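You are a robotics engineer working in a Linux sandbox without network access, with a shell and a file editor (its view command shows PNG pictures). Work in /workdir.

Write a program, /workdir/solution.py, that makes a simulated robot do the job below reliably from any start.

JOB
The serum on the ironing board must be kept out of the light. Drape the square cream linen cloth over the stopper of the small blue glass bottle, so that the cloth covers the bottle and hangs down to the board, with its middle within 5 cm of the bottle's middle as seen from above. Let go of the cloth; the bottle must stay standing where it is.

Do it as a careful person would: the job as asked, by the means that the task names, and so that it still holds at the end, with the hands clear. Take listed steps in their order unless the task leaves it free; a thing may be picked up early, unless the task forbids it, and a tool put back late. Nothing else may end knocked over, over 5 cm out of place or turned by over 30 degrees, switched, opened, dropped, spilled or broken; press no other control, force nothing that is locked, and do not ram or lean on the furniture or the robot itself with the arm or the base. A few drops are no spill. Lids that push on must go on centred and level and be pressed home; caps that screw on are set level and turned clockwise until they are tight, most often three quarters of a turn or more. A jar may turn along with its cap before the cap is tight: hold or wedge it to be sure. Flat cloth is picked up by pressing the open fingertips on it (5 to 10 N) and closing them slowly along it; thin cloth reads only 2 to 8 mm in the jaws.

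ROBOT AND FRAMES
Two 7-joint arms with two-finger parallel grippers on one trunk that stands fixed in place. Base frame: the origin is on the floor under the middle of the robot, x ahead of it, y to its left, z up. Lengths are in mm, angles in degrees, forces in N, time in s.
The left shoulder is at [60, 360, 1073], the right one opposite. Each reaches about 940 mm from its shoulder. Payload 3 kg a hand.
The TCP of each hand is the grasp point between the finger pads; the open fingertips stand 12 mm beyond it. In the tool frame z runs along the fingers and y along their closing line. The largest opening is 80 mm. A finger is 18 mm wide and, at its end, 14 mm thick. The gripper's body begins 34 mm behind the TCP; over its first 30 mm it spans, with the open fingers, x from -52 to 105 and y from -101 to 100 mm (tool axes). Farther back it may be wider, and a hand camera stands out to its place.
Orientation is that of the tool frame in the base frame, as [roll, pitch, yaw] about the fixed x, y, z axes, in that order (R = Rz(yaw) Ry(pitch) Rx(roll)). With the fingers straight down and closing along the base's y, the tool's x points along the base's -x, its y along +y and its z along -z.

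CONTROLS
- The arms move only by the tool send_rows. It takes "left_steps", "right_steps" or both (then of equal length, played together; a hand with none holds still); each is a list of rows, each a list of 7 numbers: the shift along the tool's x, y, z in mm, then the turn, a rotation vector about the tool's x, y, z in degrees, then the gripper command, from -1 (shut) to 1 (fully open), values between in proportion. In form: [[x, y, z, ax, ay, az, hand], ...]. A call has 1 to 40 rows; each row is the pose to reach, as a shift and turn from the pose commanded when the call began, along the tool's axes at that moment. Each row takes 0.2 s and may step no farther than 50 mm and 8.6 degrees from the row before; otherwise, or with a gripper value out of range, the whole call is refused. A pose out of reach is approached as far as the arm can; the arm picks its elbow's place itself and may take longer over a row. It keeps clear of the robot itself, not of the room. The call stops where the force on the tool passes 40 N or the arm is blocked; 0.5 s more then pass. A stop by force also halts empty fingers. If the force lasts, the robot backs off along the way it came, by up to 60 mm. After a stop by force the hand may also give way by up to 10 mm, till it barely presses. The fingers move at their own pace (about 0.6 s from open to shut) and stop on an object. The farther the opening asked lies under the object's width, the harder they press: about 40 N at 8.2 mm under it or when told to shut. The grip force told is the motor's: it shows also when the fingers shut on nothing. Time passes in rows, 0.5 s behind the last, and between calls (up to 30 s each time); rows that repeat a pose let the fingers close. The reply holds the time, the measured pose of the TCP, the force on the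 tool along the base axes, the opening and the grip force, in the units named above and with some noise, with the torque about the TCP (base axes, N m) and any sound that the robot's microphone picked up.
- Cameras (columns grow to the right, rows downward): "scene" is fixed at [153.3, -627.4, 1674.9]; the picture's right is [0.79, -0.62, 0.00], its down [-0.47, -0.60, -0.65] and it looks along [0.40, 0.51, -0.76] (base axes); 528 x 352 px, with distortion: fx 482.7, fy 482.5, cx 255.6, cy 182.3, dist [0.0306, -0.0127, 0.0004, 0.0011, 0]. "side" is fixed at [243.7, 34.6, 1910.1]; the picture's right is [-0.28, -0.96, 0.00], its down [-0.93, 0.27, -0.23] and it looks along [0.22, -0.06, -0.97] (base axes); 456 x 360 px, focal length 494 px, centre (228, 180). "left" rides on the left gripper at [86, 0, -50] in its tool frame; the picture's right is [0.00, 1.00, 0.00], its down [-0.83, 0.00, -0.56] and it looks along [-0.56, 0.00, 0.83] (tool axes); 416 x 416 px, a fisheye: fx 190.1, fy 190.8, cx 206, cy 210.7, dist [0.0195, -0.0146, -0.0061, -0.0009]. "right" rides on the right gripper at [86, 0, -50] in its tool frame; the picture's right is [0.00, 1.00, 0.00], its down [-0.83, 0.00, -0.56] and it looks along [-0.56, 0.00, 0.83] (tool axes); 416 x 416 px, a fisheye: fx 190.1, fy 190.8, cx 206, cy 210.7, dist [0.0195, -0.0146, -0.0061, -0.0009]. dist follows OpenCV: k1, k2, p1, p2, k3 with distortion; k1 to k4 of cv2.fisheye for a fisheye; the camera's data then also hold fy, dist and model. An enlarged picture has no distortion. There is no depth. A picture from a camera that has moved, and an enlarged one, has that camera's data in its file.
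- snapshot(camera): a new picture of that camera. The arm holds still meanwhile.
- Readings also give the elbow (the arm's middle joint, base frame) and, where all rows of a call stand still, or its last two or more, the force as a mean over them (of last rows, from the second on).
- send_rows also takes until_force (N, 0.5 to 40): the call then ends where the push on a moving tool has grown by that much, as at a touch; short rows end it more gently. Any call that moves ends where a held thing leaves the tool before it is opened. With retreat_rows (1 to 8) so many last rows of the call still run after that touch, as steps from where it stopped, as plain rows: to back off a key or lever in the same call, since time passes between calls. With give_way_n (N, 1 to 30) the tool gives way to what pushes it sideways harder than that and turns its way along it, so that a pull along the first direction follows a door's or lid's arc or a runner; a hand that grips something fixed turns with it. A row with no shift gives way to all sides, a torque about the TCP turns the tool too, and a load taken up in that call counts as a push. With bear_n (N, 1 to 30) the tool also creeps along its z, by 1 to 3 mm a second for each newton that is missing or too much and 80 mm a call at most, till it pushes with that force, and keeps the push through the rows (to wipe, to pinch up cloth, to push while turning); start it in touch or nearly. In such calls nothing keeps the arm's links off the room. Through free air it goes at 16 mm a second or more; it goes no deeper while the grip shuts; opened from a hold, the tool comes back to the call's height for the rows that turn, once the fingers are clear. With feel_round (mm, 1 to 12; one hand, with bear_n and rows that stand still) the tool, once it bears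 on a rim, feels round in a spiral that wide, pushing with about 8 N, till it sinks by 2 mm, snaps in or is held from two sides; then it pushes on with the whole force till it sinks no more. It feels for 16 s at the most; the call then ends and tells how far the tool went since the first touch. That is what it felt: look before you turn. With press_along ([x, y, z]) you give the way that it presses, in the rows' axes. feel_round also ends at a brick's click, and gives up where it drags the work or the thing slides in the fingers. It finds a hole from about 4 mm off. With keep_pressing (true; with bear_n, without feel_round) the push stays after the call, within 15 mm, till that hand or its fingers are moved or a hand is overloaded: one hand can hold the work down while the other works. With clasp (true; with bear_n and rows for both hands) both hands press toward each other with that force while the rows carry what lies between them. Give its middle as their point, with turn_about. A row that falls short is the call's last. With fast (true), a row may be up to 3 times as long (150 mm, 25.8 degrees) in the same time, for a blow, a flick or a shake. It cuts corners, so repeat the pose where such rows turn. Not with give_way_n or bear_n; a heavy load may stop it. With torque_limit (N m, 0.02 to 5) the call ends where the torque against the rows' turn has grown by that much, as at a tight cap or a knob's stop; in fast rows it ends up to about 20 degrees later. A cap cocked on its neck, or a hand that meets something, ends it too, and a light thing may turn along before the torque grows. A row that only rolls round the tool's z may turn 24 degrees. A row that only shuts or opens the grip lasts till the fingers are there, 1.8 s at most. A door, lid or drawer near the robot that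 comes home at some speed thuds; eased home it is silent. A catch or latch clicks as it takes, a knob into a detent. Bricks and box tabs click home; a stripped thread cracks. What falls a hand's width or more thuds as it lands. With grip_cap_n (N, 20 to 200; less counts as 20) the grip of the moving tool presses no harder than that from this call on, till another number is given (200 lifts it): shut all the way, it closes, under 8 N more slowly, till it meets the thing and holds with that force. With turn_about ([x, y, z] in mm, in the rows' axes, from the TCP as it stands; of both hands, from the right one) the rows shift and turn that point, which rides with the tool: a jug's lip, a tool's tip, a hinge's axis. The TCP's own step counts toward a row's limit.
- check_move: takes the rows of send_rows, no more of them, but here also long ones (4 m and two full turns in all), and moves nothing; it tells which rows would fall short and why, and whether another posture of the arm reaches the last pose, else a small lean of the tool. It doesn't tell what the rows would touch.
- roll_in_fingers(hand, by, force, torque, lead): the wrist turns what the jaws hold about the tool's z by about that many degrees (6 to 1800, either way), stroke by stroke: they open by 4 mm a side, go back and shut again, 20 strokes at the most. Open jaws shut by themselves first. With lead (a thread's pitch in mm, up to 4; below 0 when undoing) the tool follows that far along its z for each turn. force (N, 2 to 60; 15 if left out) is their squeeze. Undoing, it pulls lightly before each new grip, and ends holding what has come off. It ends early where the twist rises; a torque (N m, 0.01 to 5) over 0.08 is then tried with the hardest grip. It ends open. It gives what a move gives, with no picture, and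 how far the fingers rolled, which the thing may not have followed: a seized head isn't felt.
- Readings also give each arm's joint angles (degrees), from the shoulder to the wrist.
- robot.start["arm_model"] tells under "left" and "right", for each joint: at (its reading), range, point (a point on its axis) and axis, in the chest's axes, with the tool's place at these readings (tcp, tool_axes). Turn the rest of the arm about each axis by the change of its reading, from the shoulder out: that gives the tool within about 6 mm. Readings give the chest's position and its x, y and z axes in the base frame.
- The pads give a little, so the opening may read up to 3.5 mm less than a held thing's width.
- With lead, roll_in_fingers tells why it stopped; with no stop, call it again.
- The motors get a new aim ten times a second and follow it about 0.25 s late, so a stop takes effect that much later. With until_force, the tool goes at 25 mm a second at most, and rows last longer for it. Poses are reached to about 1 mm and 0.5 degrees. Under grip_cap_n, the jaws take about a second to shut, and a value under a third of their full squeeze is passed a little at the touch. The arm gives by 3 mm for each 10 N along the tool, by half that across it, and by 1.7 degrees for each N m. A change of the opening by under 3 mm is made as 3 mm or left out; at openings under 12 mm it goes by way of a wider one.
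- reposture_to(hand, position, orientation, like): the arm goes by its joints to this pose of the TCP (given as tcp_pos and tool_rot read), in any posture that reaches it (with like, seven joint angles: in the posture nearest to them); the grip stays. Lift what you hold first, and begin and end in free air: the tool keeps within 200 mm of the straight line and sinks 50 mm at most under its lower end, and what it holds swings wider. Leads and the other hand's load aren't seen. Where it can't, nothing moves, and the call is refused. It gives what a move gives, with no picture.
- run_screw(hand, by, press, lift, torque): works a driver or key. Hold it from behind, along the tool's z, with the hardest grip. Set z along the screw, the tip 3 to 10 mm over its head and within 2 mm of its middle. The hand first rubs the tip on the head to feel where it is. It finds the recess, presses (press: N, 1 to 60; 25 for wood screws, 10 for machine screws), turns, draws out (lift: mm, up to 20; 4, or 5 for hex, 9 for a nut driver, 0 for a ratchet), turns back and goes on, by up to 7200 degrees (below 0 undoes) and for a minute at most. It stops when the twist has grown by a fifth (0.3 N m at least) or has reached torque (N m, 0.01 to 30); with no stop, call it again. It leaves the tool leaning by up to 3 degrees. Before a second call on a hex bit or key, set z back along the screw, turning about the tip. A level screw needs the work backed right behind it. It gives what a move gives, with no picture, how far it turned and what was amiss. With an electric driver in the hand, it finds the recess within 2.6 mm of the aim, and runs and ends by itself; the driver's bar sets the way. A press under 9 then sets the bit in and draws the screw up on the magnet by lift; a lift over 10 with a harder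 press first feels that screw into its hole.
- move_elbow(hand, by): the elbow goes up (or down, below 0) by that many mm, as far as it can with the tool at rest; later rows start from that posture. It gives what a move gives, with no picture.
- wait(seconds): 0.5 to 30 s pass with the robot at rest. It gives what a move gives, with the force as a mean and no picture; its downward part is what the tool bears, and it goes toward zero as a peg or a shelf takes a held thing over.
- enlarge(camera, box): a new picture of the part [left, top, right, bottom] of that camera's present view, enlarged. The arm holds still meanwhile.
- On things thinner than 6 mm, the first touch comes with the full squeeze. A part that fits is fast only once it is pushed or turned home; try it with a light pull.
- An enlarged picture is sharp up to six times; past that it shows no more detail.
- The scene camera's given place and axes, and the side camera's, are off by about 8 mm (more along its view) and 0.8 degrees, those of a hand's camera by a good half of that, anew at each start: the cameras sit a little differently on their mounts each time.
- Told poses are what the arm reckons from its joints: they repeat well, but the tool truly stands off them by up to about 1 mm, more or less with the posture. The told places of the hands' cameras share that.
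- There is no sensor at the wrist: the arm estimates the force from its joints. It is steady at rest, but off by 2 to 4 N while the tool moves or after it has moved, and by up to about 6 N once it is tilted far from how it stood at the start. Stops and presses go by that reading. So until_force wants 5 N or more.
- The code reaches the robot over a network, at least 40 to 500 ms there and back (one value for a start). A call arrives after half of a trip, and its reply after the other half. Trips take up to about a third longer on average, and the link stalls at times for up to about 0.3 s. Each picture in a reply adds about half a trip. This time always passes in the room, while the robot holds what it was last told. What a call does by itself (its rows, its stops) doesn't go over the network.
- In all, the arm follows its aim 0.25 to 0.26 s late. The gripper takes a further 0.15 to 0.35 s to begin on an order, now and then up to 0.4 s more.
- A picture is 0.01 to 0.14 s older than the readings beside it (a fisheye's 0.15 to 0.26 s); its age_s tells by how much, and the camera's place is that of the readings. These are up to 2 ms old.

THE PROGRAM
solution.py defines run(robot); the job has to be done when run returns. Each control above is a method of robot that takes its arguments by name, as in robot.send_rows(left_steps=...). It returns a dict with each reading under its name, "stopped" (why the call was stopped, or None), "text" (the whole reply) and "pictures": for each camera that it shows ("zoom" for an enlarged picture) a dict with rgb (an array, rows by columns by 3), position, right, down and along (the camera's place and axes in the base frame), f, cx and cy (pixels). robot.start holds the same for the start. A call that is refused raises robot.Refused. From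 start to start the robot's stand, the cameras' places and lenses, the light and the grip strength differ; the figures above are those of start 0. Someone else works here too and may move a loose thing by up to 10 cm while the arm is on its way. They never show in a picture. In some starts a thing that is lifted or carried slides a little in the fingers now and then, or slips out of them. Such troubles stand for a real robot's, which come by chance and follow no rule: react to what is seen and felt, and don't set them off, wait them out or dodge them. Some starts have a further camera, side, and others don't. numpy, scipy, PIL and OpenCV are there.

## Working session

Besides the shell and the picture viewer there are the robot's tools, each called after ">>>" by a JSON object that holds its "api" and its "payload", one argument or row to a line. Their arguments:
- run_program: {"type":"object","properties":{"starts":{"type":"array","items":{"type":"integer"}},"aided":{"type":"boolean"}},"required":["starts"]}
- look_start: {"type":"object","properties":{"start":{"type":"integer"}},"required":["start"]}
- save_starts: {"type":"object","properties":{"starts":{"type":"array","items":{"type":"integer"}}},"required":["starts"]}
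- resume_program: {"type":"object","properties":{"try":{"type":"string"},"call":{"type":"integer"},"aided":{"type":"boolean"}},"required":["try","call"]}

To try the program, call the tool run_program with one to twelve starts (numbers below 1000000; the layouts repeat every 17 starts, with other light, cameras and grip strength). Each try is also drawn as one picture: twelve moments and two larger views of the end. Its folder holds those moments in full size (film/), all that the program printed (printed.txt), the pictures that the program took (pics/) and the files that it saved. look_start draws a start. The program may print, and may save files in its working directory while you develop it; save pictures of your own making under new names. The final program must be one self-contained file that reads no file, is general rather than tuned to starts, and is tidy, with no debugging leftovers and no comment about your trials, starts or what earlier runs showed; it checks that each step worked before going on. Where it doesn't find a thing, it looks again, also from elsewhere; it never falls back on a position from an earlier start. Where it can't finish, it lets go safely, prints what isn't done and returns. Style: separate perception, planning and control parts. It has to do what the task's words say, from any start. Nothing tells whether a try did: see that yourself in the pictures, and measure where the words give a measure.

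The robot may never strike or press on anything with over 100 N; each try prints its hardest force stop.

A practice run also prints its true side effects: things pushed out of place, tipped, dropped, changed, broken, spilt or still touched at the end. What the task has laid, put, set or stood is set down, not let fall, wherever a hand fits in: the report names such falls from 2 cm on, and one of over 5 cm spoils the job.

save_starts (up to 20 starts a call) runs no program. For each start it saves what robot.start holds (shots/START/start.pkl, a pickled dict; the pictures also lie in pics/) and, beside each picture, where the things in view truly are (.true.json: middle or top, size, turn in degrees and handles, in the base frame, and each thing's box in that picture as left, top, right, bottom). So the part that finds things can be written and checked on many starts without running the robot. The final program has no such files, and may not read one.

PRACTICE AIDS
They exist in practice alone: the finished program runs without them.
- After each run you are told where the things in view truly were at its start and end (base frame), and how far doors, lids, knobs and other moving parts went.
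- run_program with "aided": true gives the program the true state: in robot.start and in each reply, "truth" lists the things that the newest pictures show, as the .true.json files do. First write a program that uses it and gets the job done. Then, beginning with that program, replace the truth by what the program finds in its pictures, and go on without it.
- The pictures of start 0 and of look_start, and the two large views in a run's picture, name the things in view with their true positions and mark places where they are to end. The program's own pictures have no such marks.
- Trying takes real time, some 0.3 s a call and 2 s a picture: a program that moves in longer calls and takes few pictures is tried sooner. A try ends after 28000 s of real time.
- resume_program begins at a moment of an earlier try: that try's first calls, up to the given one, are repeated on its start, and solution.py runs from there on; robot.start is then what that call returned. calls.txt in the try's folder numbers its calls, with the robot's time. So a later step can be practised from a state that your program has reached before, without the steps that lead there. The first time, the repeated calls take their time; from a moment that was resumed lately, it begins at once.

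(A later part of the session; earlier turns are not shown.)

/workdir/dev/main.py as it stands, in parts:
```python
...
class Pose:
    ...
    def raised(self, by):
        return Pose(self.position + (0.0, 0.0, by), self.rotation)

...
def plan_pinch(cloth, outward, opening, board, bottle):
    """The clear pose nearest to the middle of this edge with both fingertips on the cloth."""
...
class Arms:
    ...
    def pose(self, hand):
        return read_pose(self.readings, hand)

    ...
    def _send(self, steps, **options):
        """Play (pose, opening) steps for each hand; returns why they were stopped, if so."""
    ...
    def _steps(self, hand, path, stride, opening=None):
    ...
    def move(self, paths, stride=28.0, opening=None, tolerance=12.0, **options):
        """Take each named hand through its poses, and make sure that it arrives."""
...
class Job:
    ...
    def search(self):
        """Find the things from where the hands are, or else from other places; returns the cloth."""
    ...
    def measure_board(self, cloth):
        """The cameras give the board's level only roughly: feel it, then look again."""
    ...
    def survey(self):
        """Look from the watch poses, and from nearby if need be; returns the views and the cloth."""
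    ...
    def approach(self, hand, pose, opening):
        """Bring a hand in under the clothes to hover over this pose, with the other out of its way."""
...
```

```bash
cd /workdir && python3 dev/res.py 024 | cut -c1-900; for s in 240 245 247 248 249 251 241; do echo == $s; cut -c1-170 runs/024_start$s/force.txt; done
```

```text
240 []
   #17 R z0 a1.00  open {'o': 64,'length': 279} h[37,-139] d(-147 s139) d(-65 s137) d(-16 s137) be[1,2] laid z65 CHK pk72.0 s[] m[-6,4] TRUE[-1,0] top75 op0.59 w210 tr[29,-123] <Done t55> blue[0,0]
241 []
   #17 R z0 a1.00  open {'o': 64,'length': 282} h[38,-136] d(-145 s138) d(-66 s139) d(-14 s140) be[0,2] laid z65 CHK pk66.0 s[] m[4,3] TRUE[3,5] top77 op0.61 w189 tr[18,-124] <Done t56> blue[0,0]
242 []
   #17 R z0 a1.00  open {'o': 64,'length': 284} h[38,-142] d(-146 s143) d(-61 s136) d(-19 s135) be[1,0] laid z64 CHK pk66.0 s[] m[-8,6] TRUE[-3,4] top78 op0.62 w188 tr[19,-122] <Done t54> blue[0,0]
243 []
   #18 R z0 a1.00  open {'o': 64,'length': 269} h[36,-146] d(-146 s146) d(-59 s139) d(-14 s141) be[-1,-5] laid z65 CHK pk60.0 s[] m[-6,10] TRUE[-3,8] top77 op0.63 w203 tr[30,-115] <Done t62> blue[0,0]
244 []
   #17 R z1 a1.00  open {'o': 64,'length': 282} h[36,-142] d(-146 s148) d(-56 s146) d(-8 s146) be[-3,-1] laid z65 CHK pk72.0 s[] m[-8,9] TRUE[-4,5] top76 op0.62 w187 tr[29,-122] <Done t69> blue[0,0]
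245 []
   #17 R z0 a1.00  open {'o': 64,'length': 281} h[34,-144] note {'msg': 'stopped in row 8 (left hand): the force on the tool passed its limit at 51 N (the readings are from after the stop); the commanded pose is now the measured one'} <TA: stopped in row 8 (left hand): the force on the tool pas t27>
   #26 R z0 a1.00  open {'o': 64,'length': 282} h[37,-144] d(-147 s153) d(-51 s153) d(-1 s152) be[-1,-2] laid z65 CHK pk76.0 s[] m[-6,7] TRUE[-3,6] top78 op0.62 w200 tr[28,-116] <Done t69> blue[0,0]
246 []
   #17 R z0 a1.00  open {'o': 64,'length': 274} h[32,-144] d(-149 s145) d(-58 s146) d(-8 s144) be[-6,0] laid z65 CHK pk74.0 s[] m[-13,2] TRUE[-6,4] top75 op0.58 w185 tr[12,-122] <Done t61> blue[0,0]
247 []
   #17 R z0 a1.00  open {'o': 64,'length': 269} h[37,-146] d(-147 s130) d(-73 s130) d(-25 s127) be[-2,-5] laid z65 CHK pk78.0 s[] m[-14,-9] TRUE[-10,-5] top75 op0.55 w175 tr[8,-128] <Done t69> blue[0,0]
248 []
   #17 R z0 a1.00  open {'o': 64,'length': 281} h[31,-144] d(-146 s137) d(-67 s140) d(-14 s140) be[-5,-3] laid z65 CHK pk62.0 s[] m[-4,-7] TRUE[-6,-5] top76 op0.54 w181 tr[4,-126] <Done t53> blue[0,0]
249 []
   #17 R z1 a1.01  open {'o': 64,'length': 276} h[37,-144] d(-149 s142) d(-61 s136) d(-19 s135) be[-1,-1] laid z65 CHK pk78.0 s[] m[-5,-3] TRUE[-7,-3] top76 op0.54 w181 tr[24,-122] <Done t57> blue[0,0]
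250 []
   #17 R z0 a1.01  open {'o': 64,'length': 274} h[37,-144] d(-144 s144) d(-61 s141) d(-13 s141) be[0,-3] laid z65 CHK pk66.0 s[] m[-8,12] TRUE[-3,6] top76 op0.64 w183 tr[36,-120] <Done t58> blue[0,0]
251 [] note {'msg': 'stopped in row 1 (right hand): the force on the tool passed its limit at 40 N (the readings are from after the stop); the commanded pose is now the measured one'} <TA: stopped in row 1 (right hand): the force on the tool pa t15>
   #30 R z0 a1.00  open {'o': 64,'length': 279} h[26,-142] note {'msg': 'stopped in row 8 (left hand): the force on the tool passed its limit at 80 N (the readings are from after the stop); the commanded pose is now the measured one'} <TA: stopped in row 8 (left hand): the force on the tool pas t43>
   #39 R z0 a1.01  open {'o': 64,'length': 279} h[27,-142] d(-145 s150) d(-54 s149) d(-5 s150) be[-10,-1] laid z65 CHK pk76.0 s[] m[-9,-7] TRUE[-8,1] top75 op0.58 w210 tr[20,-118] <Done t87> blue[0,0]
== 240
11 right z=893.4 F=[0.9, 1.3, 0.5] stopped=stopped in row 18 (right hand): the force on the tool passed its limit at 40 N (the readings are from after the stop); the comm
12 right z=893.3 F=[0.8, 1.4, 0.5] stopped=stopped in row 4 (right hand): the force on the tool changed by as much as was asked; the commanded pose now lies on the row's 
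22 left z=894.6 F=[1.7, -0.8, 6.3] stopped=None ['bear_n']
33 left z=944.4 F=[0.2, -0.5, -0.8] stopped=None ['until_force']
== 245
10 right z=893.9 F=[0.7, 1.1, 2.9] stopped=stopped in row 18 (right hand): the force on the tool changed by as much as was asked; the commanded pose now lies on the row's
11 right z=893.9 F=[0.1, 1.3, 3.1] stopped=stopped in row 4 (right hand): the force on the tool changed by as much as was asked; the commanded pose now lies on the row's 
22 left z=894.7 F=[0.8, -0.4, 2.9] stopped=stopped in row 8 (left hand): the force on the tool passed its limit at 51 N (the readings are from after the stop); the comman
31 left z=894.7 F=[2.0, 2.4, 5.4] stopped=None ['bear_n']
42 left z=945.8 F=[1.6, -1.5, 3.1] stopped=None ['until_force']
== 247
11 right z=893.5 F=[0.1, -0.2, -0.5] stopped=stopped in row 23 (right hand): the force on the tool passed its limit at 46 N (the readings are from after the stop); the co
12 right z=893.0 F=[-1.8, -0.8, 0.3] stopped=stopped in row 3 (right hand): the force on the tool changed by as much as was asked; the commanded pose now lies on the row'
22 left z=894.1 F=[0.7, -0.1, 4.5] stopped=None ['bear_n']
33 left z=944.7 F=[0.2, -2.8, -1.3] stopped=None ['until_force']
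== 248
11 right z=893.5 F=[-2.0, 1.0, -0.6] stopped=stopped in row 19 (right hand): the force on the tool passed its limit at 40 N (the readings are from after the stop); the co
12 right z=893.4 F=[-1.6, 1.3, -0.6] stopped=stopped in row 2 (right hand): the force on the tool changed by as much as was asked; the commanded pose now lies on the row'
22 left z=894.4 F=[-0.9, 2.2, 6.7] stopped=None ['bear_n']
33 left z=945.0 F=[-0.9, -0.3, -0.5] stopped=None ['until_force']
== 249
11 right z=894.4 F=[-0.6, 1.4, 1.5] stopped=stopped in row 19 (right hand): the force on the tool passed its limit at 40 N (the readings are from after the stop); the com
12 right z=894.2 F=[-0.4, 1.1, 2.0] stopped=stopped in row 4 (right hand): the force on the tool changed by as much as was asked; the commanded pose now lies on the row's
22 left z=894.0 F=[-2.4, 2.2, 8.7] stopped=None ['bear_n']
33 left z=945.6 F=[-0.4, 0.3, -0.8] stopped=None ['until_force']
== 251
11 right z=893.6 F=[1.0, 0.5, 0.4] stopped=stopped in row 19 (right hand): the force on the tool changed by as much as was asked; the commanded pose now lies on the row's
12 right z=894.2 F=[0.5, -0.2, 1.3] stopped=stopped in row 3 (right hand): the force on the tool passed its limit at 45 N (the readings are from after the stop); the comm
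24 right z=893.4 F=[1.4, 0.2, 0.1] stopped=stopped in row 19 (right hand): the force on the tool passed its limit at 40 N (the readings are from after the stop); the comm
25 right z=893.4 F=[0.1, 0.1, 0.2] stopped=stopped in row 4 (right hand): the force on the tool changed by as much as was asked; the commanded pose now lies on the row's 
35 left z=893.5 F=[-0.4, -0.4, 5.3] stopped=stopped in row 8 (left hand): the force on the tool passed its limit at 80 N (the readings are from after the stop); the comma
44 left z=893.4 F=[1.7, -0.7, 7.8] stopped=None ['bear_n']
55 left z=945.2 F=[2.6, -2.2, 1.5] stopped=None ['until_force']
== 241
11 right z=893.3 F=[1.3, 0.0, -1.5] stopped=stopped in row 20 (right hand): the force on the tool changed by as much as was asked; the commanded pose now lies on the row'
12 right z=893.3 F=[1.8, 0.2, -1.1] stopped=stopped in row 4 (right hand): the force on the tool changed by as much as was asked; the commanded pose now lies on the row's
22 left z=894.6 F=[1.3, 1.9, 8.5] stopped=None ['bear_n']
33 left z=944.4 F=[1.2, 0.9, 0.5] stopped=None ['until_force']
```

```bash
cd /workdir && for s in 245 251 241 240; do echo == $s; sed -n '9,13p;20,24p;33,36p' runs/024_start$s/calls.txt | tr '\n' ';'; echo; done; ls runs/023*/ runs/022*/; tail -60 runs/023*/solution.py; cat runs/023*/printed.txt | tail -40
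```

```text
== 245
9 7.9 s send_rows;10 12.0 s send_rows;11 13.4 s send_rows;12 16.6 s send_rows;13 17.8 s send_rows;20 22.8 s snapshot;21 25.1 s send_rows;22 27.2 s send_rows;23 28.2 s send_rows;24 32.4 s send_rows;33 47.2 s snapshot;34 47.4 s snapshot;35 49.8 s send_rows;36 49.9 s snapshot;
== 251
9 8.3 s send_rows;10 9.4 s send_rows;11 13.8 s send_rows;12 14.9 s send_rows;13 15.5 s send_rows;20 20.9 s snapshot;21 21.1 s snapshot;22 23.9 s send_rows;23 24.9 s send_rows;24 29.2 s send_rows;33 38.9 s snapshot;34 41.2 s send_rows;35 43.4 s send_rows;36 44.4 s send_rows;
== 241
9 7.1 s send_rows;10 8.1 s send_rows;11 14.2 s send_rows;12 15.5 s send_rows;13 18.7 s send_rows;20 23.5 s snapshot;21 25.8 s send_rows;22 32.1 s send_rows;23 34.7 s send_rows;24 34.8 s snapshot;33 44.4 s send_rows;34 45.6 s send_rows;35 48.4 s send_rows;36 48.5 s snapshot;
== 240
9 8.1 s send_rows;10 9.1 s send_rows;11 13.1 s send_rows;12 14.5 s send_rows;13 17.7 s send_rows;20 22.9 s snapshot;21 25.2 s send_rows;22 30.2 s send_rows;23 32.8 s send_rows;24 32.9 s snapshot;33 42.8 s send_rows;34 44.1 s send_rows;35 46.9 s send_rows;36 47.0 s snapshot;
runs/022_start222/:
calls.txt
film
film.png
printed.txt
solution.py

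runs/023_start222/:
calls.txt
film
film.png
printed.txt
solution.py
        pose = plan_slide(cloth, -self.forward, self.board, self.bottle)
        if pose is None:
            raise Trouble("there is no room to draw the cloth back")
        self.press_on("right", pose, SLIDE_OPENING, cloth)
        goal = self.bottle - self.forward * (self.side + 80.0)
        goal[0] = self.board.middle - 15.0
        self.arms.slide("right", goal - self.arms.fingertips("right"))

    def advance(self, cloth):
        """Drape the cloth if it lies ready for that; otherwise make it ready."""
        flat = cloth.area > FLAT * self.side ** 2
        if flat:
            self.forward = cloth.axis(self.bottle - cloth.middle)
        if (flat or self.drawn_back) and self.pick_up(cloth):
            self.drawn_back = False
            self.drape(cloth)
        else:
            self.draw_back(cloth)
            self.drawn_back = True

    def work(self):
        """Look, judge and act by turns; returns what is left undone, if anything."""
        for rounds_left in range(MAX_ROUNDS, -1, -1):
            try:
                if not self.level_felt:
                    self.measure_board(self.search())
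                views, cloth = self.survey()
                faults = self.faults(views, cloth)
                if not faults or not rounds_left:
                    return faults
                DEBUG('round', area=cloth.area / self.side ** 2, faults=faults, side=self.side, z=self.board.z)
                self.advance(cloth)
            except (Trouble, self.robot.Refused) as trouble:
                print(f"A step failed: {trouble}.")
                faults = [str(trouble)]
                self.back_off()
        return faults


def DEBUG(*a, **k): pass


def run(robot):
    faults = Job(robot).work()
    print("Not done: " + "; ".join(faults) + "." if faults else "Done: the cloth covers the bottle.")

def run(robot):
    a = Arms(robot); a.opening['left'] = 64.0
    base = a.pose('left'); rng = np.random.default_rng(1)
    def short(s): return '-' if not s else ('L' + s.split(' at ')[1].split()[0] if 'limit' in s else 'U')
    a.move({'left': [base.raised(15)]})
    for gap, bear in ((2.5, 7.0), (8.0, 7.0), (2.5, 5.0)):
        out = []
        for i in range(50):
            p = Pose(base.position + (rng.uniform(-60, 20), rng.uniform(-40, 0), 0), base.rotation)
            a.move({'left': [a.pose('left').raised(10), p.raised(10), p.raised(gap)]}, stride=20.0)
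            s2 = a._send({'left': [(a.pose('left'), 64.0)] * 8}, bear_n=bear, until_force=25.0)
            out.append(short(s2) if s2 else f"{a.readings['left_ft_force'][2]:.0f}")
        print(gap, bear, ' '.join(out))
    a.move({'left': [a.pose('left').raised(50)]})
2.5 7.0 8 7 7 8 8 6 7 8 8 9 7 6 7 8 7 7 7 6 6 7 7 7 8 6 6 7 6 7 7 7 7 8 7 7 7 6 5 8 7 7 6 7 7 7 8 7 7 7 7 7
8.0 7.0 6 6 8 7 6 6 7 7 6 6 6 6 7 7 5 6 6 6 6 9 6 8 6 5 7 7 6 6 5 6 6 6 7 6 7 8 7 6 8 6 8 7 7 6 8 6 6 8 6 6
Traceback (most recent call last):
  File "solution.py", line 969, in run
    a.move({'left': [a.pose('left').raised(10), p.raised(10), p.raised(gap)]}, stride=20.0)
    ~~~~~~^^^^^^^^^^^^^^^^^^^^^^^^^^^^^^^^^^^^^^^^^^^^^^^^^^^^^^^^^^^^^^^^^^^^^^^^^^^^^^^^^
  File "solution.py", line 666, in move
    raise Trouble(stopped)
<run_path>.Trouble: stopped in row 2 (left hand): the force on the tool passed its limit at 70 N (the readings are from after the stop); the commanded pose is now the measured one
```

```bash
cd /workdir && cp dev/main.py dev/main_v4.py && cat > dev/exp1.py <<'EOF'

def run(robot):
    job = Job(robot); a = job.arms
    job.measure_board(job.search())
    views, cloth = job.survey()
    b = job.board
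    rng = np.random.default_rng(int(abs(robot.start['left_tcp_pos'][0]) * 100))
    def short(s): return '-' if not s else ('L' + s.split(' at ')[1].split()[0] + 'r' + s.split('row ')[1].split()[0] if 'limit' in s else 'U' if 'changed by' in s else 'X')
    base = plan_pinch(cloth, job.forward, 64.0, b, job.bottle)
    job.approach('left', base, 64.0)
    a.move({'left': [base.raised(15)]})
    for i in range(45):
        mode = ('old', 'land', 'slow')[i % 3]
        p = Pose(base.position + (rng.uniform(-90, 0), rng.uniform(-120, -10), 0), base.rotation)
        out = []
        S = lambda path, stride, **k: out.append(short(a._send({'left': a._steps('left', path, stride, 64.0)}, **k)))
        if mode == 'old':
            S([p.raised(14)], 28.0)
            S([p.raised(-10)], 2.5, until_force=6.0)
            S([a.pose('left').raised(-5)], 1.0, until_force=6.0)
            n = 3
        elif mode == 'land':
            S([p.raised(14), p.raised(9)], 20.0)
            n = 8
        else:
            S([p.raised(14), p.raised(6)], 20.0)
            S([p.raised(-4)], 1.0, until_force=6.0)
            n = 3
        z0 = a.pose('left').position[2]
        out.append(short(a._send({'left': [(a.pose('left'), 64.0)] * n + [(a.pose('left'), 59.0)]}, bear_n=7.0)))
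        z1, f = a.pose('left').position[2], a.readings['left_ft_force'][2]
        S([a.pose('left').raised(14)], 13.0)
        print(mode, ' '.join(out), f'z {z0:.1f} {z1:.1f} F {f:.1f}')
    a.move({'left': [a.pose('left').raised(50)]})
EOF
cat dev/main_v3.py dev/exp1.py > solution.py
```

```text
(no output)
```

>>> {"api": "run_program", "payload": {
  "starts": [245,251,240,247,248,249,222,178]
}}

```text
start 245: the program ran to its end; ended at 330 s after 200 calls; force stops 2, the hardest at 122 N; side effects: none; picture: runs/025_start245/film.png
truly, at the start (base frame, mm): linen guest cloth middle [530.0, -137.0, 880.0], its own corners [[670.0, -277.0, 880.0], [670.0, 3.0, 880.0], [390.0, 3.0, 880.0], [390.0, -277.0, 880.0]], 100% lying open; ironing board top top [530.0, -137.0, 879.0], turned -90.0 degrees; serum cap middle [490.0, 100.0, 938.0], turned 90.0 degrees; serum bottle middle [490.0, 100.0, 901.0], turned 90.0 degrees; iron heat dial middle [515.0, 309.0, 939.0], turned to 0.0 degrees (shut 0.0, open 270.0); deodorant cap middle [560.0, -430.0, 969.0], turned 90.0 degrees; iron middle [530.0, 309.0, 936.0], turned -180.0 degrees; deodorant stick middle [560.0, -430.0, 919.0], turned 90.0 degrees; ironing board middle [530.0, -249.0, 439.0], turned -90.0 degrees
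truly, at the end (base frame, mm): linen guest cloth middle [530.0, -121.0, 881.0], its own corners [[641.0, -277.0, 881.0], [671.0, -1.0, 880.0], [409.0, -1.0, 880.0], [374.0, -206.0, 880.0]], 88% lying open; ironing board top top [530.0, -137.0, 879.0], turned -90.0 degrees; serum cap middle [490.0, 100.0, 938.0], turned 90.0 degrees; ironing board middle [530.0, -249.0, 439.0], turned -90.0 degrees; serum bottle middle [490.0, 100.0, 901.0], turned 90.0 degrees; deodorant cap middle [560.0, -430.0, 969.0], turned 90.0 degrees; deodorant stick middle [560.0, -430.0, 919.0], turned 90.0 degrees; iron heat dial middle [515.0, 309.0, 939.0], turned to 0.0 degrees (shut 0.0, open 270.0); iron middle [530.0, 309.0, 936.0], turned -180.0 degrees
truly, parts that move: iron heat dial turns from 0 (shut) to 270 (open) degrees: 0 at the start, 0 to 0 on the way, 0 at the end
old - U U - - z 894.7 894.9 F 9.4
land - - - z 901.3 894.7 F 8.7
slow - U - - z 894.8 895.0 F 5.9
old - U U - - z 894.5 894.6 F 6.7
land - - - z 901.8 894.8 F 8.1
slow - U - - z 894.9 894.8 F 7.6
old - U U - - z 894.5 894.8 F 8.4
land - - - z 901.6 894.7 F 7.3
slow - U - - z 894.6 894.8 F 8.9
old - U U - - z 894.8 894.7 F 8.4
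land - - - z 902.0 894.6 F 7.0
slow - U - - z 894.8 894.9 F 6.1
old - U U - - z 895.1 895.0 F 7.6
land - - - z 901.4 894.9 F 7.9
slow - U L73r4 - z 893.5 894.7 F 2.8
old - U U - - z 895.1 895.0 F 5.7
land - - - z 901.3 894.8 F 7.9
slow - U - - z 894.9 894.8 F 6.9
old - U U - - z 894.8 894.7 F 7.8
land - - - z 902.2 894.9 F 6.3
slow - U - - z 894.9 894.8 F 7.8
old - U U - - z 895.0 894.7 F 8.9
land - - - z 901.0 894.7 F 7.2
slow - U - - z 894.8 894.7 F 7.3
old - U U - - z 894.9 894.8 F 8.1
land - - - z 902.4 894.8 F 8.3
slow - U - - z 894.8 894.7 F 6.0
old - U U - - z 895.0 894.8 F 8.4
land - - - z 901.6 894.7 F 7.1
slow - U - - z 894.8 894.7 F 7.6
old - U U - - z 895.1 895.0 F 7.6
land - - - z 901.0 894.6 F 7.9
slow - U - - z 894.9 894.6 F 5.2
old - U U - - z 894.9 894.8 F 8.4
land - - - z 900.7 894.7 F 7.9
slow - U - - z 894.9 894.8 F 8.6
old - U U - - z 895.1 895.0 F 6.9
land - - - z 901.2 894.9 F 5.5
slow - U - - z 894.9 894.8 F 6.8
old - U U - - z 895.0 894.7 F 7.1
land - - - z 902.0 894.9 F 6.0
slow - U L122r3 - z 893.8 895.0 F 2.7
old - U U - - z 894.8 894.7 F 8.5
land - - - z 901.3 894.9 F 7.2
slow - U - - z 895.0 894.6 F 6.7

start 251: the program ran to its end; ended at 346 s after 200 calls; force stops 1, the hardest at 133 N; side effects: none; picture: runs/025_start251/film.png
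truly, at the start (base frame, mm): linen guest cloth middle [530.0, -138.0, 880.0], its own corners [[670.0, -277.0, 880.0], [670.0, 2.0, 880.0], [390.0, 3.0, 880.0], [390.0, -277.0, 880.0]], 100% lying open; ironing board top top [530.0, -137.0, 879.0], turned -90.0 degrees; iron heat dial middle [515.0, 309.0, 939.0], turned to 0.0 degrees (shut 0.0, open 270.0); serum cap middle [490.0, 100.0, 938.0], turned 90.0 degrees; iron middle [530.0, 309.0, 936.0], turned -180.0 degrees; serum bottle middle [490.0, 100.0, 901.0], turned 90.0 degrees; deodorant cap middle [560.0, -430.0, 969.0], turned 90.0 degrees; deodorant stick middle [560.0, -430.0, 919.0], turned 90.0 degrees; ironing board middle [530.0, -250.0, 439.0], turned -90.0 degrees
truly, at the end (base frame, mm): linen guest cloth middle [531.0, -113.0, 881.0], its own corners [[630.0, -272.0, 880.0], [675.0, 0.0, 880.0], [427.0, 13.0, 880.0], [374.0, -187.0, 880.0]], 83% lying open; ironing board top top [530.0, -138.0, 879.0], turned -90.0 degrees; serum cap middle [490.0, 100.0, 938.0], turned 90.0 degrees; serum bottle middle [490.0, 100.0, 901.0], turned 90.0 degrees; ironing board middle [530.0, -250.0, 439.0], turned -90.0 degrees; deodorant cap middle [560.0, -430.0, 969.0], turned 90.0 degrees; deodorant stick middle [560.0, -430.0, 919.0], turned 90.0 degrees; iron heat dial middle [515.0, 309.0, 939.0], turned to 0.0 degrees (shut 0.0, open 270.0); iron middle [530.0, 309.0, 936.0], turned -180.0 degrees
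truly, parts that move: iron heat dial turns from 0 (shut) to 270 (open) degrees: 0 at the start, 0 to 0 on the way, 0 at the end
old - U U - - z 893.5 893.4 F 6.5
land - - - z 901.0 893.4 F 6.2
slow - U - - z 893.3 893.4 F 7.5
old - U U - - z 893.4 893.3 F 6.2
land - - - z 901.3 893.6 F 6.5
slow - U - - z 893.6 893.5 F 6.7
old - U U - - z 893.5 893.7 F 8.0
land - - - z 901.3 893.7 F 7.1
slow - U - - z 893.7 893.6 F 7.5
old - U U - - z 893.6 893.7 F 7.6
land - - - z 900.9 893.6 F 6.5
slow - U - - z 893.6 893.7 F 7.2
old - U U - - z 893.7 893.5 F 6.0
land - - - z 901.7 893.6 F 8.8
slow - U - - z 893.6 893.7 F 7.2
old - U U - - z 893.7 893.8 F 5.7
land - - - z 901.6 893.5 F 6.2
slow - U - - z 893.5 893.5 F 5.9
old - U U - - z 893.8 893.3 F 7.2
land - - - z 901.6 893.5 F 7.2
slow - U - - z 893.6 893.5 F 8.8
old - U U - - z 893.5 893.5 F 6.5
land - - - z 901.4 893.6 F 8.4
slow - U - - z 893.6 893.4 F 6.5
old - U X - - z 893.7 893.5 F 8.4
land - - - z 901.4 893.6 F 7.6
slow - U - - z 894.0 893.8 F 7.7
old - U U - - z 893.8 893.7 F 7.1
land - - - z 901.5 893.8 F 6.5
slow - U - - z 893.2 893.6 F 6.6
old - U U - - z 893.6 893.5 F 6.7
land - - - z 901.1 893.3 F 7.3
slow - U - - z 893.6 893.6 F 6.7
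old - U U - - z 893.7 893.7 F 7.2
land - - - z 901.4 893.5 F 8.5
slow - U - - z 893.4 893.4 F 6.5
old - U U - - z 893.6 893.5 F 8.2
land - - - z 901.4 893.6 F 5.0
slow - U - - z 892.3 893.4 F 9.8
old - U U - - z 893.7 893.4 F 8.9
land - - - z 900.4 893.2 F 7.0
slow - U L133r3 - z 892.5 893.6 F 2.7
old - U U - - z 893.6 893.6 F 8.3
land - - - z 900.9 893.6 F 6.6
slow - U - - z 893.7 893.6 F 7.1

start 240: the program ran to its end; ended at 338 s after 200 calls; force stops 1, the hardest at 60 N; side effects: napkin is still touched; picture: runs/025_start240/film.png
truly, at the start (base frame, mm): linen guest cloth middle [580.0, -137.0, 880.0], its own corners [[720.0, -277.0, 880.0], [720.0, 3.0, 880.0], [440.0, 3.0, 880.0], [440.0, -277.0, 880.0]], 100% lying open; ironing board top top [580.0, -137.0, 879.0], turned -90.0 degrees; serum cap middle [540.0, 100.0, 938.0], turned 90.0 degrees; serum bottle middle [540.0, 100.0, 901.0], turned 90.0 degrees; iron heat dial middle [565.0, 309.0, 939.0], turned to 0.0 degrees (shut 0.0, open 270.0); iron middle [580.0, 309.0, 936.0], turned -180.0 degrees; deodorant cap middle [610.0, -430.0, 969.0], turned 90.0 degrees; ironing board middle [580.0, -249.0, 439.0], turned -90.0 degrees; deodorant stick middle [610.0, -430.0, 919.0], turned 90.0 degrees
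truly, at the end (base frame, mm): linen guest cloth middle [533.0, -157.0, 903.0], its own corners [[602.0, -310.0, 883.0], [622.0, -44.0, 880.0], [409.0, -89.0, 880.0], [476.0, -174.0, 901.0]], 50% lying open; ironing board top top [580.0, -137.0, 879.0], turned -90.0 degrees; serum cap middle [540.0, 100.0, 938.0], turned 90.0 degrees; ironing board middle [580.0, -249.0, 439.0], turned -90.0 degrees; serum bottle middle [540.0, 100.0, 901.0], turned 90.0 degrees; deodorant cap middle [610.0, -430.0, 969.0], turned 90.0 degrees; deodorant stick middle [610.0, -430.0, 919.0], turned 90.0 degrees; iron heat dial middle [565.0, 309.0, 939.0], turned to 0.0 degrees (shut 0.0, open 270.0); iron middle [580.0, 309.0, 936.0], turned -180.0 degrees
truly, parts that move: iron heat dial turns from 0 (shut) to 270 (open) degrees: 0 at the start, 0 to 0 on the way, 0 at the end
old - U U - - z 894.3 894.3 F 8.3
land - - - z 901.8 894.4 F 8.5
slow - U - - z 894.8 894.5 F 6.6
old - U U - - z 894.1 894.6 F 5.8
land - - - z 902.4 894.6 F 7.5
slow - U - - z 894.6 894.4 F 6.8
old - U U - - z 894.7 894.8 F 7.3
land - - - z 901.8 894.4 F 6.4
slow - U L60r4 - z 893.6 895.3 F -0.3
old - U U - - z 894.9 894.8 F 5.8
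land - - - z 900.3 894.7 F 6.8
slow - U - - z 894.9 894.7 F 7.5
old - U U - - z 894.8 894.8 F 5.5
land - - - z 901.0 894.8 F 6.8
slow - U - - z 895.0 894.7 F 7.1
old - U U - - z 895.0 894.6 F 7.5
land - - - z 901.2 894.9 F 6.6
slow - U - - z 895.1 894.8 F 7.1
old - U U - - z 895.2 895.0 F 7.3
land - - - z 901.1 894.7 F 6.5
slow - U - - z 895.5 894.9 F 8.5
old - U U - - z 895.1 894.8 F 5.7
land - - - z 902.4 895.0 F 6.8
slow - U - - z 895.1 894.5 F 6.9
old - U U - - z 895.2 895.0 F 6.3
land - - - z 900.9 894.6 F 6.1
slow - U - - z 895.1 894.8 F 5.7
old - U U - - z 895.0 894.8 F 6.5
land - - - z 901.5 894.6 F 6.1
slow - U - - z 895.2 894.9 F 6.5
old - U U - - z 894.9 894.8 F 6.3
land - - - z 901.2 894.9 F 6.4
slow - U - - z 895.2 894.7 F 6.0
old - U U - - z 895.0 894.7 F 7.0
land - - - z 901.7 894.7 F 6.4
slow - U - - z 895.0 895.0 F 5.3
old - U U - - z 894.9 894.7 F 6.5
land - - - z 901.7 894.8 F 7.6
slow - U - - z 895.2 894.9 F 6.8
old - U U - - z 895.2 894.8 F 4.4
land - - - z 902.0 894.8 F 4.8
slow - U - - z 895.2 894.8 F 8.4
old - U U - - z 895.0 894.8 F 6.9
land - - - z 901.8 894.8 F 5.4
slow - U - - z 894.9 894.8 F 6.3

start 247: the program ran to its end; ended at 378 s after 200 calls; force stops 1, the hardest at 104 N; side effects: none; picture: runs/025_start247/film.png
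truly, at the start (base frame, mm): linen guest cloth middle [530.0, -88.0, 880.0], its own corners [[670.0, -227.0, 880.0], [670.0, 52.0, 880.0], [390.0, 53.0, 880.0], [390.0, -227.0, 880.0]], 100% lying open; ironing board top top [530.0, -87.0, 879.0], turned -90.0 degrees; iron heat dial middle [515.0, 359.0, 939.0], turned to 0.0 degrees (shut 0.0, open 270.0); serum cap middle [490.0, 150.0, 938.0], turned 90.0 degrees; deodorant cap middle [560.0, -380.0, 969.0], turned 90.0 degrees; iron middle [530.0, 359.0, 936.0], turned -180.0 degrees; serum bottle middle [490.0, 150.0, 901.0], turned 90.0 degrees; deodorant stick middle [560.0, -380.0, 919.0], turned 90.0 degrees; ironing board middle [530.0, -200.0, 439.0], turned -90.0 degrees; iron plug middle [938.0, 359.0, 920.0], turned -90.0 degrees
truly, at the end (base frame, mm): linen guest cloth middle [541.0, -85.0, 881.0], its own corners [[663.0, -234.0, 880.0], [680.0, 44.0, 880.0], [412.0, 36.0, 880.0], [388.0, -185.0, 880.0]], 91% lying open; ironing board top top [530.0, -88.0, 879.0], turned -90.0 degrees; serum cap middle [490.0, 150.0, 938.0], turned 90.0 degrees; serum bottle middle [490.0, 150.0, 901.0], turned 90.0 degrees; ironing board middle [530.0, -200.0, 439.0], turned -90.0 degrees; deodorant cap middle [560.0, -380.0, 969.0], turned 90.0 degrees; deodorant stick middle [560.0, -380.0, 919.0], turned 90.0 degrees; iron heat dial middle [515.0, 359.0, 939.0], turned to 0.0 degrees (shut 0.0, open 270.0); iron middle [530.0, 359.0, 936.0], turned -180.0 degrees
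truly, parts that move: iron heat dial turns from 0 (shut) to 270 (open) degrees: 0 at the start, 0 to 0 on the way, 0 at the end
old - U U - - z 894.5 894.3 F 9.7
land - - - z 900.3 894.3 F 6.8
slow - U - - z 894.6 894.0 F 6.7
old - U U - - z 894.4 894.1 F 5.9
land - - - z 900.5 894.2 F 5.9
slow - U - - z 894.2 894.2 F 6.8
old - U U - - z 894.3 894.1 F 6.8
land - - - z 900.9 894.1 F 7.1
slow - U - - z 894.5 894.2 F 6.5
old - U U - - z 894.4 894.1 F 6.0
land - - - z 901.3 894.0 F 6.4
slow - L104r6 - - z 894.2 894.1 F 5.4
old - U U - - z 894.3 894.1 F 6.3
land - - - z 900.7 894.4 F 7.1
slow - U - - z 894.3 894.2 F 5.7
old - U U - - z 894.5 894.3 F 6.7
land - - - z 900.4 894.0 F 7.6
slow - U - - z 894.3 894.3 F 6.2
old - U U - - z 894.6 894.2 F 5.4
land - - - z 901.4 894.0 F 6.9
slow - U - - z 894.5 894.3 F 6.4
old - U U - - z 894.4 894.4 F 6.6
land - - - z 901.0 894.1 F 7.3
slow - U - - z 894.3 894.2 F 7.7
old - U U - - z 894.2 894.1 F 6.4
land - - - z 901.5 894.2 F 6.5
slow - U - - z 894.4 894.4 F 7.4
old - U U - - z 894.5 894.3 F 6.1
land - - - z 901.6 894.2 F 5.0
slow - U - - z 894.3 894.1 F 6.0
old - U U - - z 894.4 894.2 F 7.0
land - - - z 900.7 894.1 F 6.8
slow - U - - z 894.4 894.2 F 6.7
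old - U U - - z 894.1 894.3 F 8.1
land - - - z 901.3 894.3 F 5.2
slow - U - - z 894.3 894.1 F 5.6
old - U U - - z 894.2 894.2 F 6.4
land - - - z 900.9 894.3 F 5.8
slow - U - - z 894.3 894.3 F 8.1
old - U U - - z 894.3 894.1 F 7.2
land - - - z 900.4 894.4 F 6.5
slow - U - - z 894.4 894.3 F 6.3
old - U U - - z 894.5 894.2 F 5.6
land - - - z 900.5 894.1 F 7.3
slow - U - - z 894.1 894.3 F 6.5

start 248: the program ran to its end; ended at 314 s after 200 calls; force stops 3, the hardest at 157 N; side effects: none; picture: runs/025_start248/film.png
truly, at the start (base frame, mm): linen guest cloth middle [530.0, -137.0, 880.0], its own corners [[670.0, -277.0, 880.0], [670.0, 3.0, 880.0], [390.0, 3.0, 880.0], [390.0, -277.0, 880.0]], 100% lying open; ironing board top top [530.0, -137.0, 879.0], turned -90.0 degrees; serum cap middle [490.0, 100.0, 938.0], turned 90.0 degrees; serum bottle middle [490.0, 100.0, 901.0], turned 90.0 degrees; iron heat dial middle [515.0, 309.0, 939.0], turned to 0.0 degrees (shut 0.0, open 270.0); deodorant cap middle [560.0, -430.0, 969.0], turned 90.0 degrees; iron middle [530.0, 309.0, 936.0], turned -180.0 degrees; deodorant stick middle [560.0, -430.0, 919.0], turned 90.0 degrees; ironing board middle [530.0, -249.0, 439.0], turned -90.0 degrees
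truly, at the end (base frame, mm): linen guest cloth middle [533.0, -127.0, 880.0], its own corners [[653.0, -278.0, 880.0], [674.0, 0.0, 880.0], [409.0, -2.0, 881.0], [378.0, -224.0, 880.0]], 91% lying open; ironing board top top [530.0, -137.0, 879.0], turned -90.0 degrees; ironing board middle [530.0, -249.0, 439.0], turned -90.0 degrees; serum cap middle [490.0, 100.0, 938.0], turned 90.0 degrees; serum bottle middle [490.0, 100.0, 901.0], turned 90.0 degrees; deodorant cap middle [560.0, -430.0, 969.0], turned 90.0 degrees; deodorant stick middle [560.0, -430.0, 919.0], turned 90.0 degrees; iron heat dial middle [515.0, 309.0, 939.0], turned to 0.0 degrees (shut 0.0, open 270.0); iron middle [530.0, 309.0, 936.0], turned -180.0 degrees
truly, parts that move: iron heat dial turns from 0 (shut) to 270 (open) degrees: 0 at the start, 0 to 0 on the way, 0 at the end
old - U U - - z 894.1 894.4 F 6.3
land - - - z 901.5 894.2 F 7.1
slow - U L157r3 - z 893.4 894.6 F 0.4
old - U U - - z 894.5 894.4 F 5.6
land - - - z 900.3 894.2 F 6.5
slow - U - - z 894.7 894.5 F 6.4
old - U U - - z 894.0 894.5 F 6.4
land - - - z 900.7 894.5 F 5.2
slow - U - - z 894.6 894.6 F 6.6
old - U U - - z 894.1 894.4 F 6.3
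land - - - z 902.1 894.4 F 5.4
slow - U - - z 894.6 894.5 F 6.3
old - U U - - z 894.2 894.4 F 7.1
land - - - z 901.1 894.3 F 7.6
slow - U - - z 894.4 894.3 F 6.4
old - U U - - z 894.2 894.6 F 5.1
land - - - z 901.0 894.3 F 7.5
slow - U - - z 894.2 894.3 F 7.9
old - U U - - z 894.5 894.3 F 6.4
land - - - z 901.6 894.6 F 6.1
slow - U - - z 894.3 894.2 F 6.5
old - U U - - z 894.4 894.4 F 6.7
land - - - z 900.9 894.3 F 5.9
slow - L104r9 - - z 894.6 894.4 F 6.2
old - U U - - z 894.6 894.4 F 6.9
land - - - z 900.9 894.4 F 3.5
slow - L54r7 - - z 894.6 894.5 F 6.5
old - U U - - z 894.6 894.4 F 5.9
land - - - z 900.6 894.5 F 6.5
slow - U - - z 894.7 894.5 F 6.2
old - U U - - z 894.4 894.3 F 7.6
land - - - z 901.0 894.5 F 6.1
slow - U - - z 894.4 894.5 F 6.5
old - U U - - z 894.6 894.4 F 5.8
land - - - z 900.7 894.4 F 5.5
slow - U - - z 894.8 894.4 F 4.5
old - U U - - z 894.5 894.3 F 5.7
land - - - z 901.7 894.5 F 6.2
slow - U - - z 894.6 894.5 F 5.1
old - U U - - z 894.4 894.3 F 5.8
land - - - z 901.3 894.4 F 6.3
slow - U - - z 894.7 894.5 F 6.4
old - U U - - z 894.6 894.4 F 5.5
land - - - z 901.8 894.3 F 5.7
slow - U - - z 894.7 894.4 F 5.4

start 249: the program ran to its end; ended at 344 s after 200 calls; force stops 6, the hardest at 103 N; side effects: none; picture: runs/025_start249/film.png
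truly, at the start (base frame, mm): linen guest cloth middle [580.0, -138.0, 880.0], its own corners [[720.0, -277.0, 880.0], [720.0, 2.0, 880.0], [440.0, 3.0, 880.0], [440.0, -277.0, 880.0]], 100% lying open; ironing board top top [580.0, -137.0, 879.0], turned -90.0 degrees; iron heat dial middle [565.0, 309.0, 939.0], turned to 0.0 degrees (shut 0.0, open 270.0); serum cap middle [540.0, 100.0, 938.0], turned 90.0 degrees; iron middle [580.0, 309.0, 936.0], turned -180.0 degrees; serum bottle middle [540.0, 100.0, 901.0], turned 90.0 degrees; deodorant cap middle [610.0, -430.0, 969.0], turned 90.0 degrees; deodorant stick middle [610.0, -430.0, 919.0], turned 90.0 degrees; ironing board middle [580.0, -250.0, 439.0], turned -90.0 degrees
truly, at the end (base frame, mm): linen guest cloth middle [583.0, -123.0, 881.0], its own corners [[697.0, -275.0, 880.0], [719.0, 2.0, 880.0], [466.0, -6.0, 887.0], [427.0, -205.0, 880.0]], 85% lying open; ironing board top top [580.0, -138.0, 879.0], turned -90.0 degrees; serum cap middle [540.0, 100.0, 938.0], turned 90.0 degrees; serum bottle middle [540.0, 100.0, 901.0], turned 90.0 degrees; ironing board middle [580.0, -250.0, 439.0], turned -90.0 degrees; deodorant cap middle [610.0, -430.0, 969.0], turned 90.0 degrees; deodorant stick middle [610.0, -430.0, 919.0], turned 90.0 degrees; iron heat dial middle [565.0, 309.0, 939.0], turned to 0.0 degrees (shut 0.0, open 270.0); iron middle [580.0, 309.0, 936.0], turned -180.0 degrees
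truly, parts that move: iron heat dial turns from 0 (shut) to 270 (open) degrees: 0 at the start, 0 to 0 on the way, 0 at the end
old - U L40r3 - - z 894.4 894.3 F 5.8
land - - - z 902.9 894.3 F 4.8
slow - L48r8 - - z 894.5 894.2 F 5.8
old - U U - - z 893.7 894.1 F 8.5
land - - - z 901.9 894.1 F 5.8
slow - L77r11 - - z 894.3 894.3 F 6.8
old - U U L40r2 - z 894.0 894.4 F 0.3
land - - - z 901.6 894.1 F 6.9
slow - U - - z 894.2 894.2 F 6.5
old - U U - - z 894.3 894.3 F 6.6
land - - - z 901.8 894.1 F 6.9
slow - U - - z 894.3 894.1 F 6.7
old - U U - - z 894.2 894.2 F 6.6
land - - - z 901.9 894.2 F 5.7
slow - U - - z 894.3 894.0 F 6.3
old - U U - - z 894.4 894.0 F 7.2
land - - - z 902.7 893.9 F 6.3
slow - U - - z 894.3 894.1 F 7.1
old - U U - - z 894.3 894.2 F 4.8
land - - - z 902.1 894.3 F 8.6
slow - U - - z 894.3 894.0 F 7.3
old - U U - - z 894.4 894.1 F 7.1
land - - - z 902.0 894.0 F 6.2
slow - U L90r4 - z 893.0 894.2 F 4.9
old - U U - - z 894.3 894.3 F 6.2
land - - - z 902.4 894.1 F 4.4
slow - U - - z 894.4 894.3 F 4.8
old - U U - - z 894.1 894.0 F 7.0
land - - - z 902.1 894.0 F 8.2
slow - U - - z 894.5 894.1 F 5.8
old - U U - - z 894.2 894.2 F 6.9
land - - - z 902.5 894.4 F 5.8
slow - U - - z 894.1 894.1 F 6.2
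old - U U - - z 894.2 894.1 F 4.2
land - - - z 902.6 894.2 F 6.3
slow - U - - z 894.4 894.0 F 5.3
old - U U - - z 894.4 894.4 F 5.7
land - - - z 901.5 894.2 F 6.5
slow - U - - z 894.2 894.1 F 6.5
old - U U - - z 894.3 894.2 F 7.5
land - - - z 903.1 894.0 F 7.0
slow - U - - z 894.3 894.2 F 6.4
old - U U - - z 894.2 893.9 F 7.6
land - - - z 902.2 894.0 F 8.5
slow - L103r9 - - z 894.2 894.0 F 5.9

start 222: the program ran to its end; ended at 322 s after 200 calls; force stops 2, the hardest at 92 N; side effects: napkin is still touched; picture: runs/025_start222/film.png
truly, at the start (base frame, mm): linen guest cloth middle [530.0, -137.0, 880.0], its own corners [[670.0, -277.0, 880.0], [670.0, 3.0, 880.0], [390.0, 3.0, 880.0], [390.0, -277.0, 880.0]], 100% lying open; ironing board top top [530.0, -137.0, 879.0], turned -90.0 degrees; iron heat dial middle [515.0, 309.0, 939.0], turned to 0.0 degrees (shut 0.0, open 270.0); iron middle [530.0, 309.0, 936.0], turned -180.0 degrees; deodorant cap middle [560.0, -430.0, 969.0], turned 90.0 degrees; serum cap middle [490.0, 100.0, 938.0], turned 90.0 degrees; serum bottle middle [490.0, 100.0, 901.0], turned 90.0 degrees; deodorant stick middle [560.0, -430.0, 919.0], turned 90.0 degrees; ironing board middle [530.0, -249.0, 439.0], turned -90.0 degrees; iron plug middle [937.0, 309.0, 920.0], turned -90.0 degrees; blouse on a hanger middle [560.0, -116.0, 1545.0], turned 91.0 degrees; t-shirt on a hanger middle [623.0, -107.0, 1496.0], turned 89.0 degrees
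truly, at the end (base frame, mm): linen guest cloth middle [521.0, -131.0, 908.0], its own corners [[610.0, -248.0, 880.0], [608.0, -47.0, 880.0], [441.0, -4.0, 880.0], [454.0, -241.0, 880.0]], 47% lying open; ironing board top top [530.0, -137.0, 879.0], turned -90.0 degrees; ironing board middle [530.0, -249.0, 439.0], turned -90.0 degrees; serum cap middle [490.0, 100.0, 938.0], turned 90.0 degrees; serum bottle middle [490.0, 100.0, 901.0], turned 90.0 degrees; deodorant cap middle [560.0, -430.0, 969.0], turned 90.0 degrees; deodorant stick middle [560.0, -430.0, 919.0], turned 90.0 degrees; iron heat dial middle [515.0, 309.0, 939.0], turned to 0.0 degrees (shut 0.0, open 270.0)
truly, parts that move: iron heat dial turns from 0 (shut) to 270 (open) degrees: 0 at the start, 0 to 0 on the way, 0 at the end
old - U U - - z 895.0 894.8 F 6.7
land - - - z 901.0 894.4 F 7.2
slow - U - - z 894.6 894.5 F 6.8
old - U U L40r2 - z 894.3 894.7 F 3.5
land - - - z 902.0 894.3 F 7.0
slow - U - - z 894.6 894.4 F 7.8
old - U U - - z 894.7 894.6 F 8.0
land - - - z 901.7 894.6 F 7.9
slow - U - - z 894.0 894.2 F 6.6
old - U U - - z 894.4 894.4 F 5.8
land - - - z 901.7 894.3 F 7.1
slow - L92r7 - - z 894.7 894.3 F 7.2
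old - U U - - z 894.5 894.4 F 7.0
land - - - z 901.6 894.5 F 7.0
slow - U - - z 894.5 894.3 F 6.5
old - U U - - z 894.8 894.6 F 6.9
land - - - z 901.2 894.5 F 6.9
slow - U - - z 894.8 894.4 F 6.5
old - U U - - z 894.8 894.5 F 7.3
land - - - z 901.2 894.5 F 5.9
slow - U - - z 894.9 894.5 F 7.1
old - U U - - z 895.1 894.7 F 7.2
land - - - z 901.0 894.6 F 6.4
slow - U - - z 894.8 894.5 F 6.7
old - U U - - z 894.7 894.5 F 7.0
land - - - z 902.3 894.5 F 7.7
slow - U - - z 894.5 894.2 F 7.2
old - U U - - z 894.6 894.5 F 8.1
land - - - z 901.5 894.8 F 6.2
slow - U - - z 895.0 894.7 F 7.0
old - U U - - z 894.6 894.6 F 6.9
land - - - z 901.5 894.7 F 6.2
slow - U - - z 894.7 894.4 F 6.4
old - U U - - z 894.6 894.5 F 6.6
land - - - z 902.1 894.6 F 6.3
slow - U - - z 894.6 894.6 F 6.8
old - U U - - z 894.8 894.6 F 6.1
land - - - z 901.4 894.8 F 5.9
slow - U - - z 894.8 894.7 F 6.0
old - U U - - z 894.8 894.5 F 5.9
land - - - z 901.8 894.5 F 7.5
slow - U - - z 894.6 894.5 F 7.2
old - U U - - z 894.7 894.6 F 6.6
land - - - z 902.3 894.5 F 6.3
slow - U - - z 894.9 894.5 F 5.8

start 178: the program ran to its end; ended at 353 s after 200 calls; force stops 3, the hardest at 126 N; side effects: none; picture: runs/025_start178/film.png
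truly, at the start (base frame, mm): linen guest cloth middle [580.0, -138.0, 880.0], its own corners [[720.0, -277.0, 880.0], [720.0, 2.0, 880.0], [440.0, 3.0, 880.0], [440.0, -277.0, 880.0]], 100% lying open; ironing board top top [580.0, -137.0, 879.0], turned -90.0 degrees; iron heat dial middle [565.0, 309.0, 939.0], turned to 0.0 degrees (shut 0.0, open 270.0); serum cap middle [540.0, 100.0, 938.0], turned 90.0 degrees; serum bottle middle [540.0, 100.0, 901.0], turned 90.0 degrees; iron middle [580.0, 309.0, 936.0], turned -180.0 degrees; deodorant cap middle [610.0, -430.0, 969.0], turned 90.0 degrees; ironing board middle [580.0, -250.0, 439.0], turned -90.0 degrees; deodorant stick middle [610.0, -430.0, 919.0], turned 90.0 degrees; iron plug middle [988.0, 309.0, 920.0], turned -90.0 degrees
truly, at the end (base frame, mm): linen guest cloth middle [592.0, -121.0, 880.0], its own corners [[702.0, -278.0, 880.0], [739.0, -2.0, 880.0], [469.0, 8.0, 880.0], [436.0, -203.0, 880.0]], 90% lying open; ironing board top top [580.0, -138.0, 879.0], turned -90.0 degrees; serum cap middle [540.0, 100.0, 938.0], turned 90.0 degrees; serum bottle middle [540.0, 100.0, 901.0], turned 90.0 degrees; ironing board middle [580.0, -250.0, 439.0], turned -90.0 degrees; deodorant cap middle [610.0, -430.0, 969.0], turned 90.0 degrees; deodorant stick middle [610.0, -430.0, 919.0], turned 90.0 degrees; iron heat dial middle [565.0, 309.0, 939.0], turned to 0.0 degrees (shut 0.0, open 270.0); iron middle [580.0, 309.0, 936.0], turned -180.0 degrees
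truly, parts that move: iron heat dial turns from 0 (shut) to 270 (open) degrees: 0 at the start, 0 to 0 on the way, 0 at the end
old - U U - - z 893.9 894.4 F 6.6
land - - - z 901.5 894.5 F 6.7
slow - U L126r3 - z 893.2 894.4 F 0.3
old - U U - - z 894.5 894.3 F 6.6
land - - - z 901.6 894.4 F 6.7
slow - U - - z 893.9 894.4 F 5.9
old - U U - - z 894.5 894.4 F 5.8
land - - - z 901.2 894.5 F 6.9
slow - U - - z 894.5 894.5 F 7.6
old - U U - - z 894.6 894.1 F 8.1
land - - - z 901.4 894.2 F 7.3
slow - U - - z 894.7 894.2 F 6.3
old - U U - - z 894.5 894.7 F 6.5
land - - - z 901.5 894.2 F 7.2
slow - U - - z 894.5 894.4 F 6.4
old - U U - - z 894.6 894.3 F 7.3
land - - - z 900.9 894.5 F 5.6
slow - U - - z 894.3 894.2 F 6.9
old - U U - - z 894.5 894.4 F 7.3
land - - - z 901.4 894.4 F 6.4
slow - U - - z 894.6 894.5 F 6.6
old - U U - - z 894.5 894.4 F 7.3
land - - - z 902.2 894.5 F 7.2
slow - U - - z 894.6 894.4 F 7.4
old - U U - - z 894.4 894.3 F 5.5
land - - - z 901.9 894.5 F 7.8
slow - U - - z 894.5 894.3 F 7.0
old - U U - - z 894.5 894.4 F 7.8
land - - - z 901.5 894.4 F 6.0
slow - U - - z 894.4 894.5 F 7.0
old - U U - - z 894.6 894.4 F 7.6
land - - - z 901.9 894.3 F 5.8
slow - U - - z 894.3 894.2 F 5.8
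old - U L56r3 - - z 894.6 894.4 F 6.8
land - - - z 901.6 894.4 F 6.7
slow - U - - z 894.6 894.3 F 7.2
old - U U - - z 894.6 894.5 F 6.5
land - - - z 901.6 894.4 F 5.4
slow - U L117r4 - z 893.4 894.4 F 1.2
old - U U - - z 894.0 894.3 F 7.5
land - - - z 900.8 894.5 F 7.7
slow - U - - z 894.5 894.4 F 7.3
old - U U - - z 894.4 894.3 F 7.0
land - - - z 902.1 894.6 F 7.5
slow - U - - z 894.4 894.3 F 6.6
```

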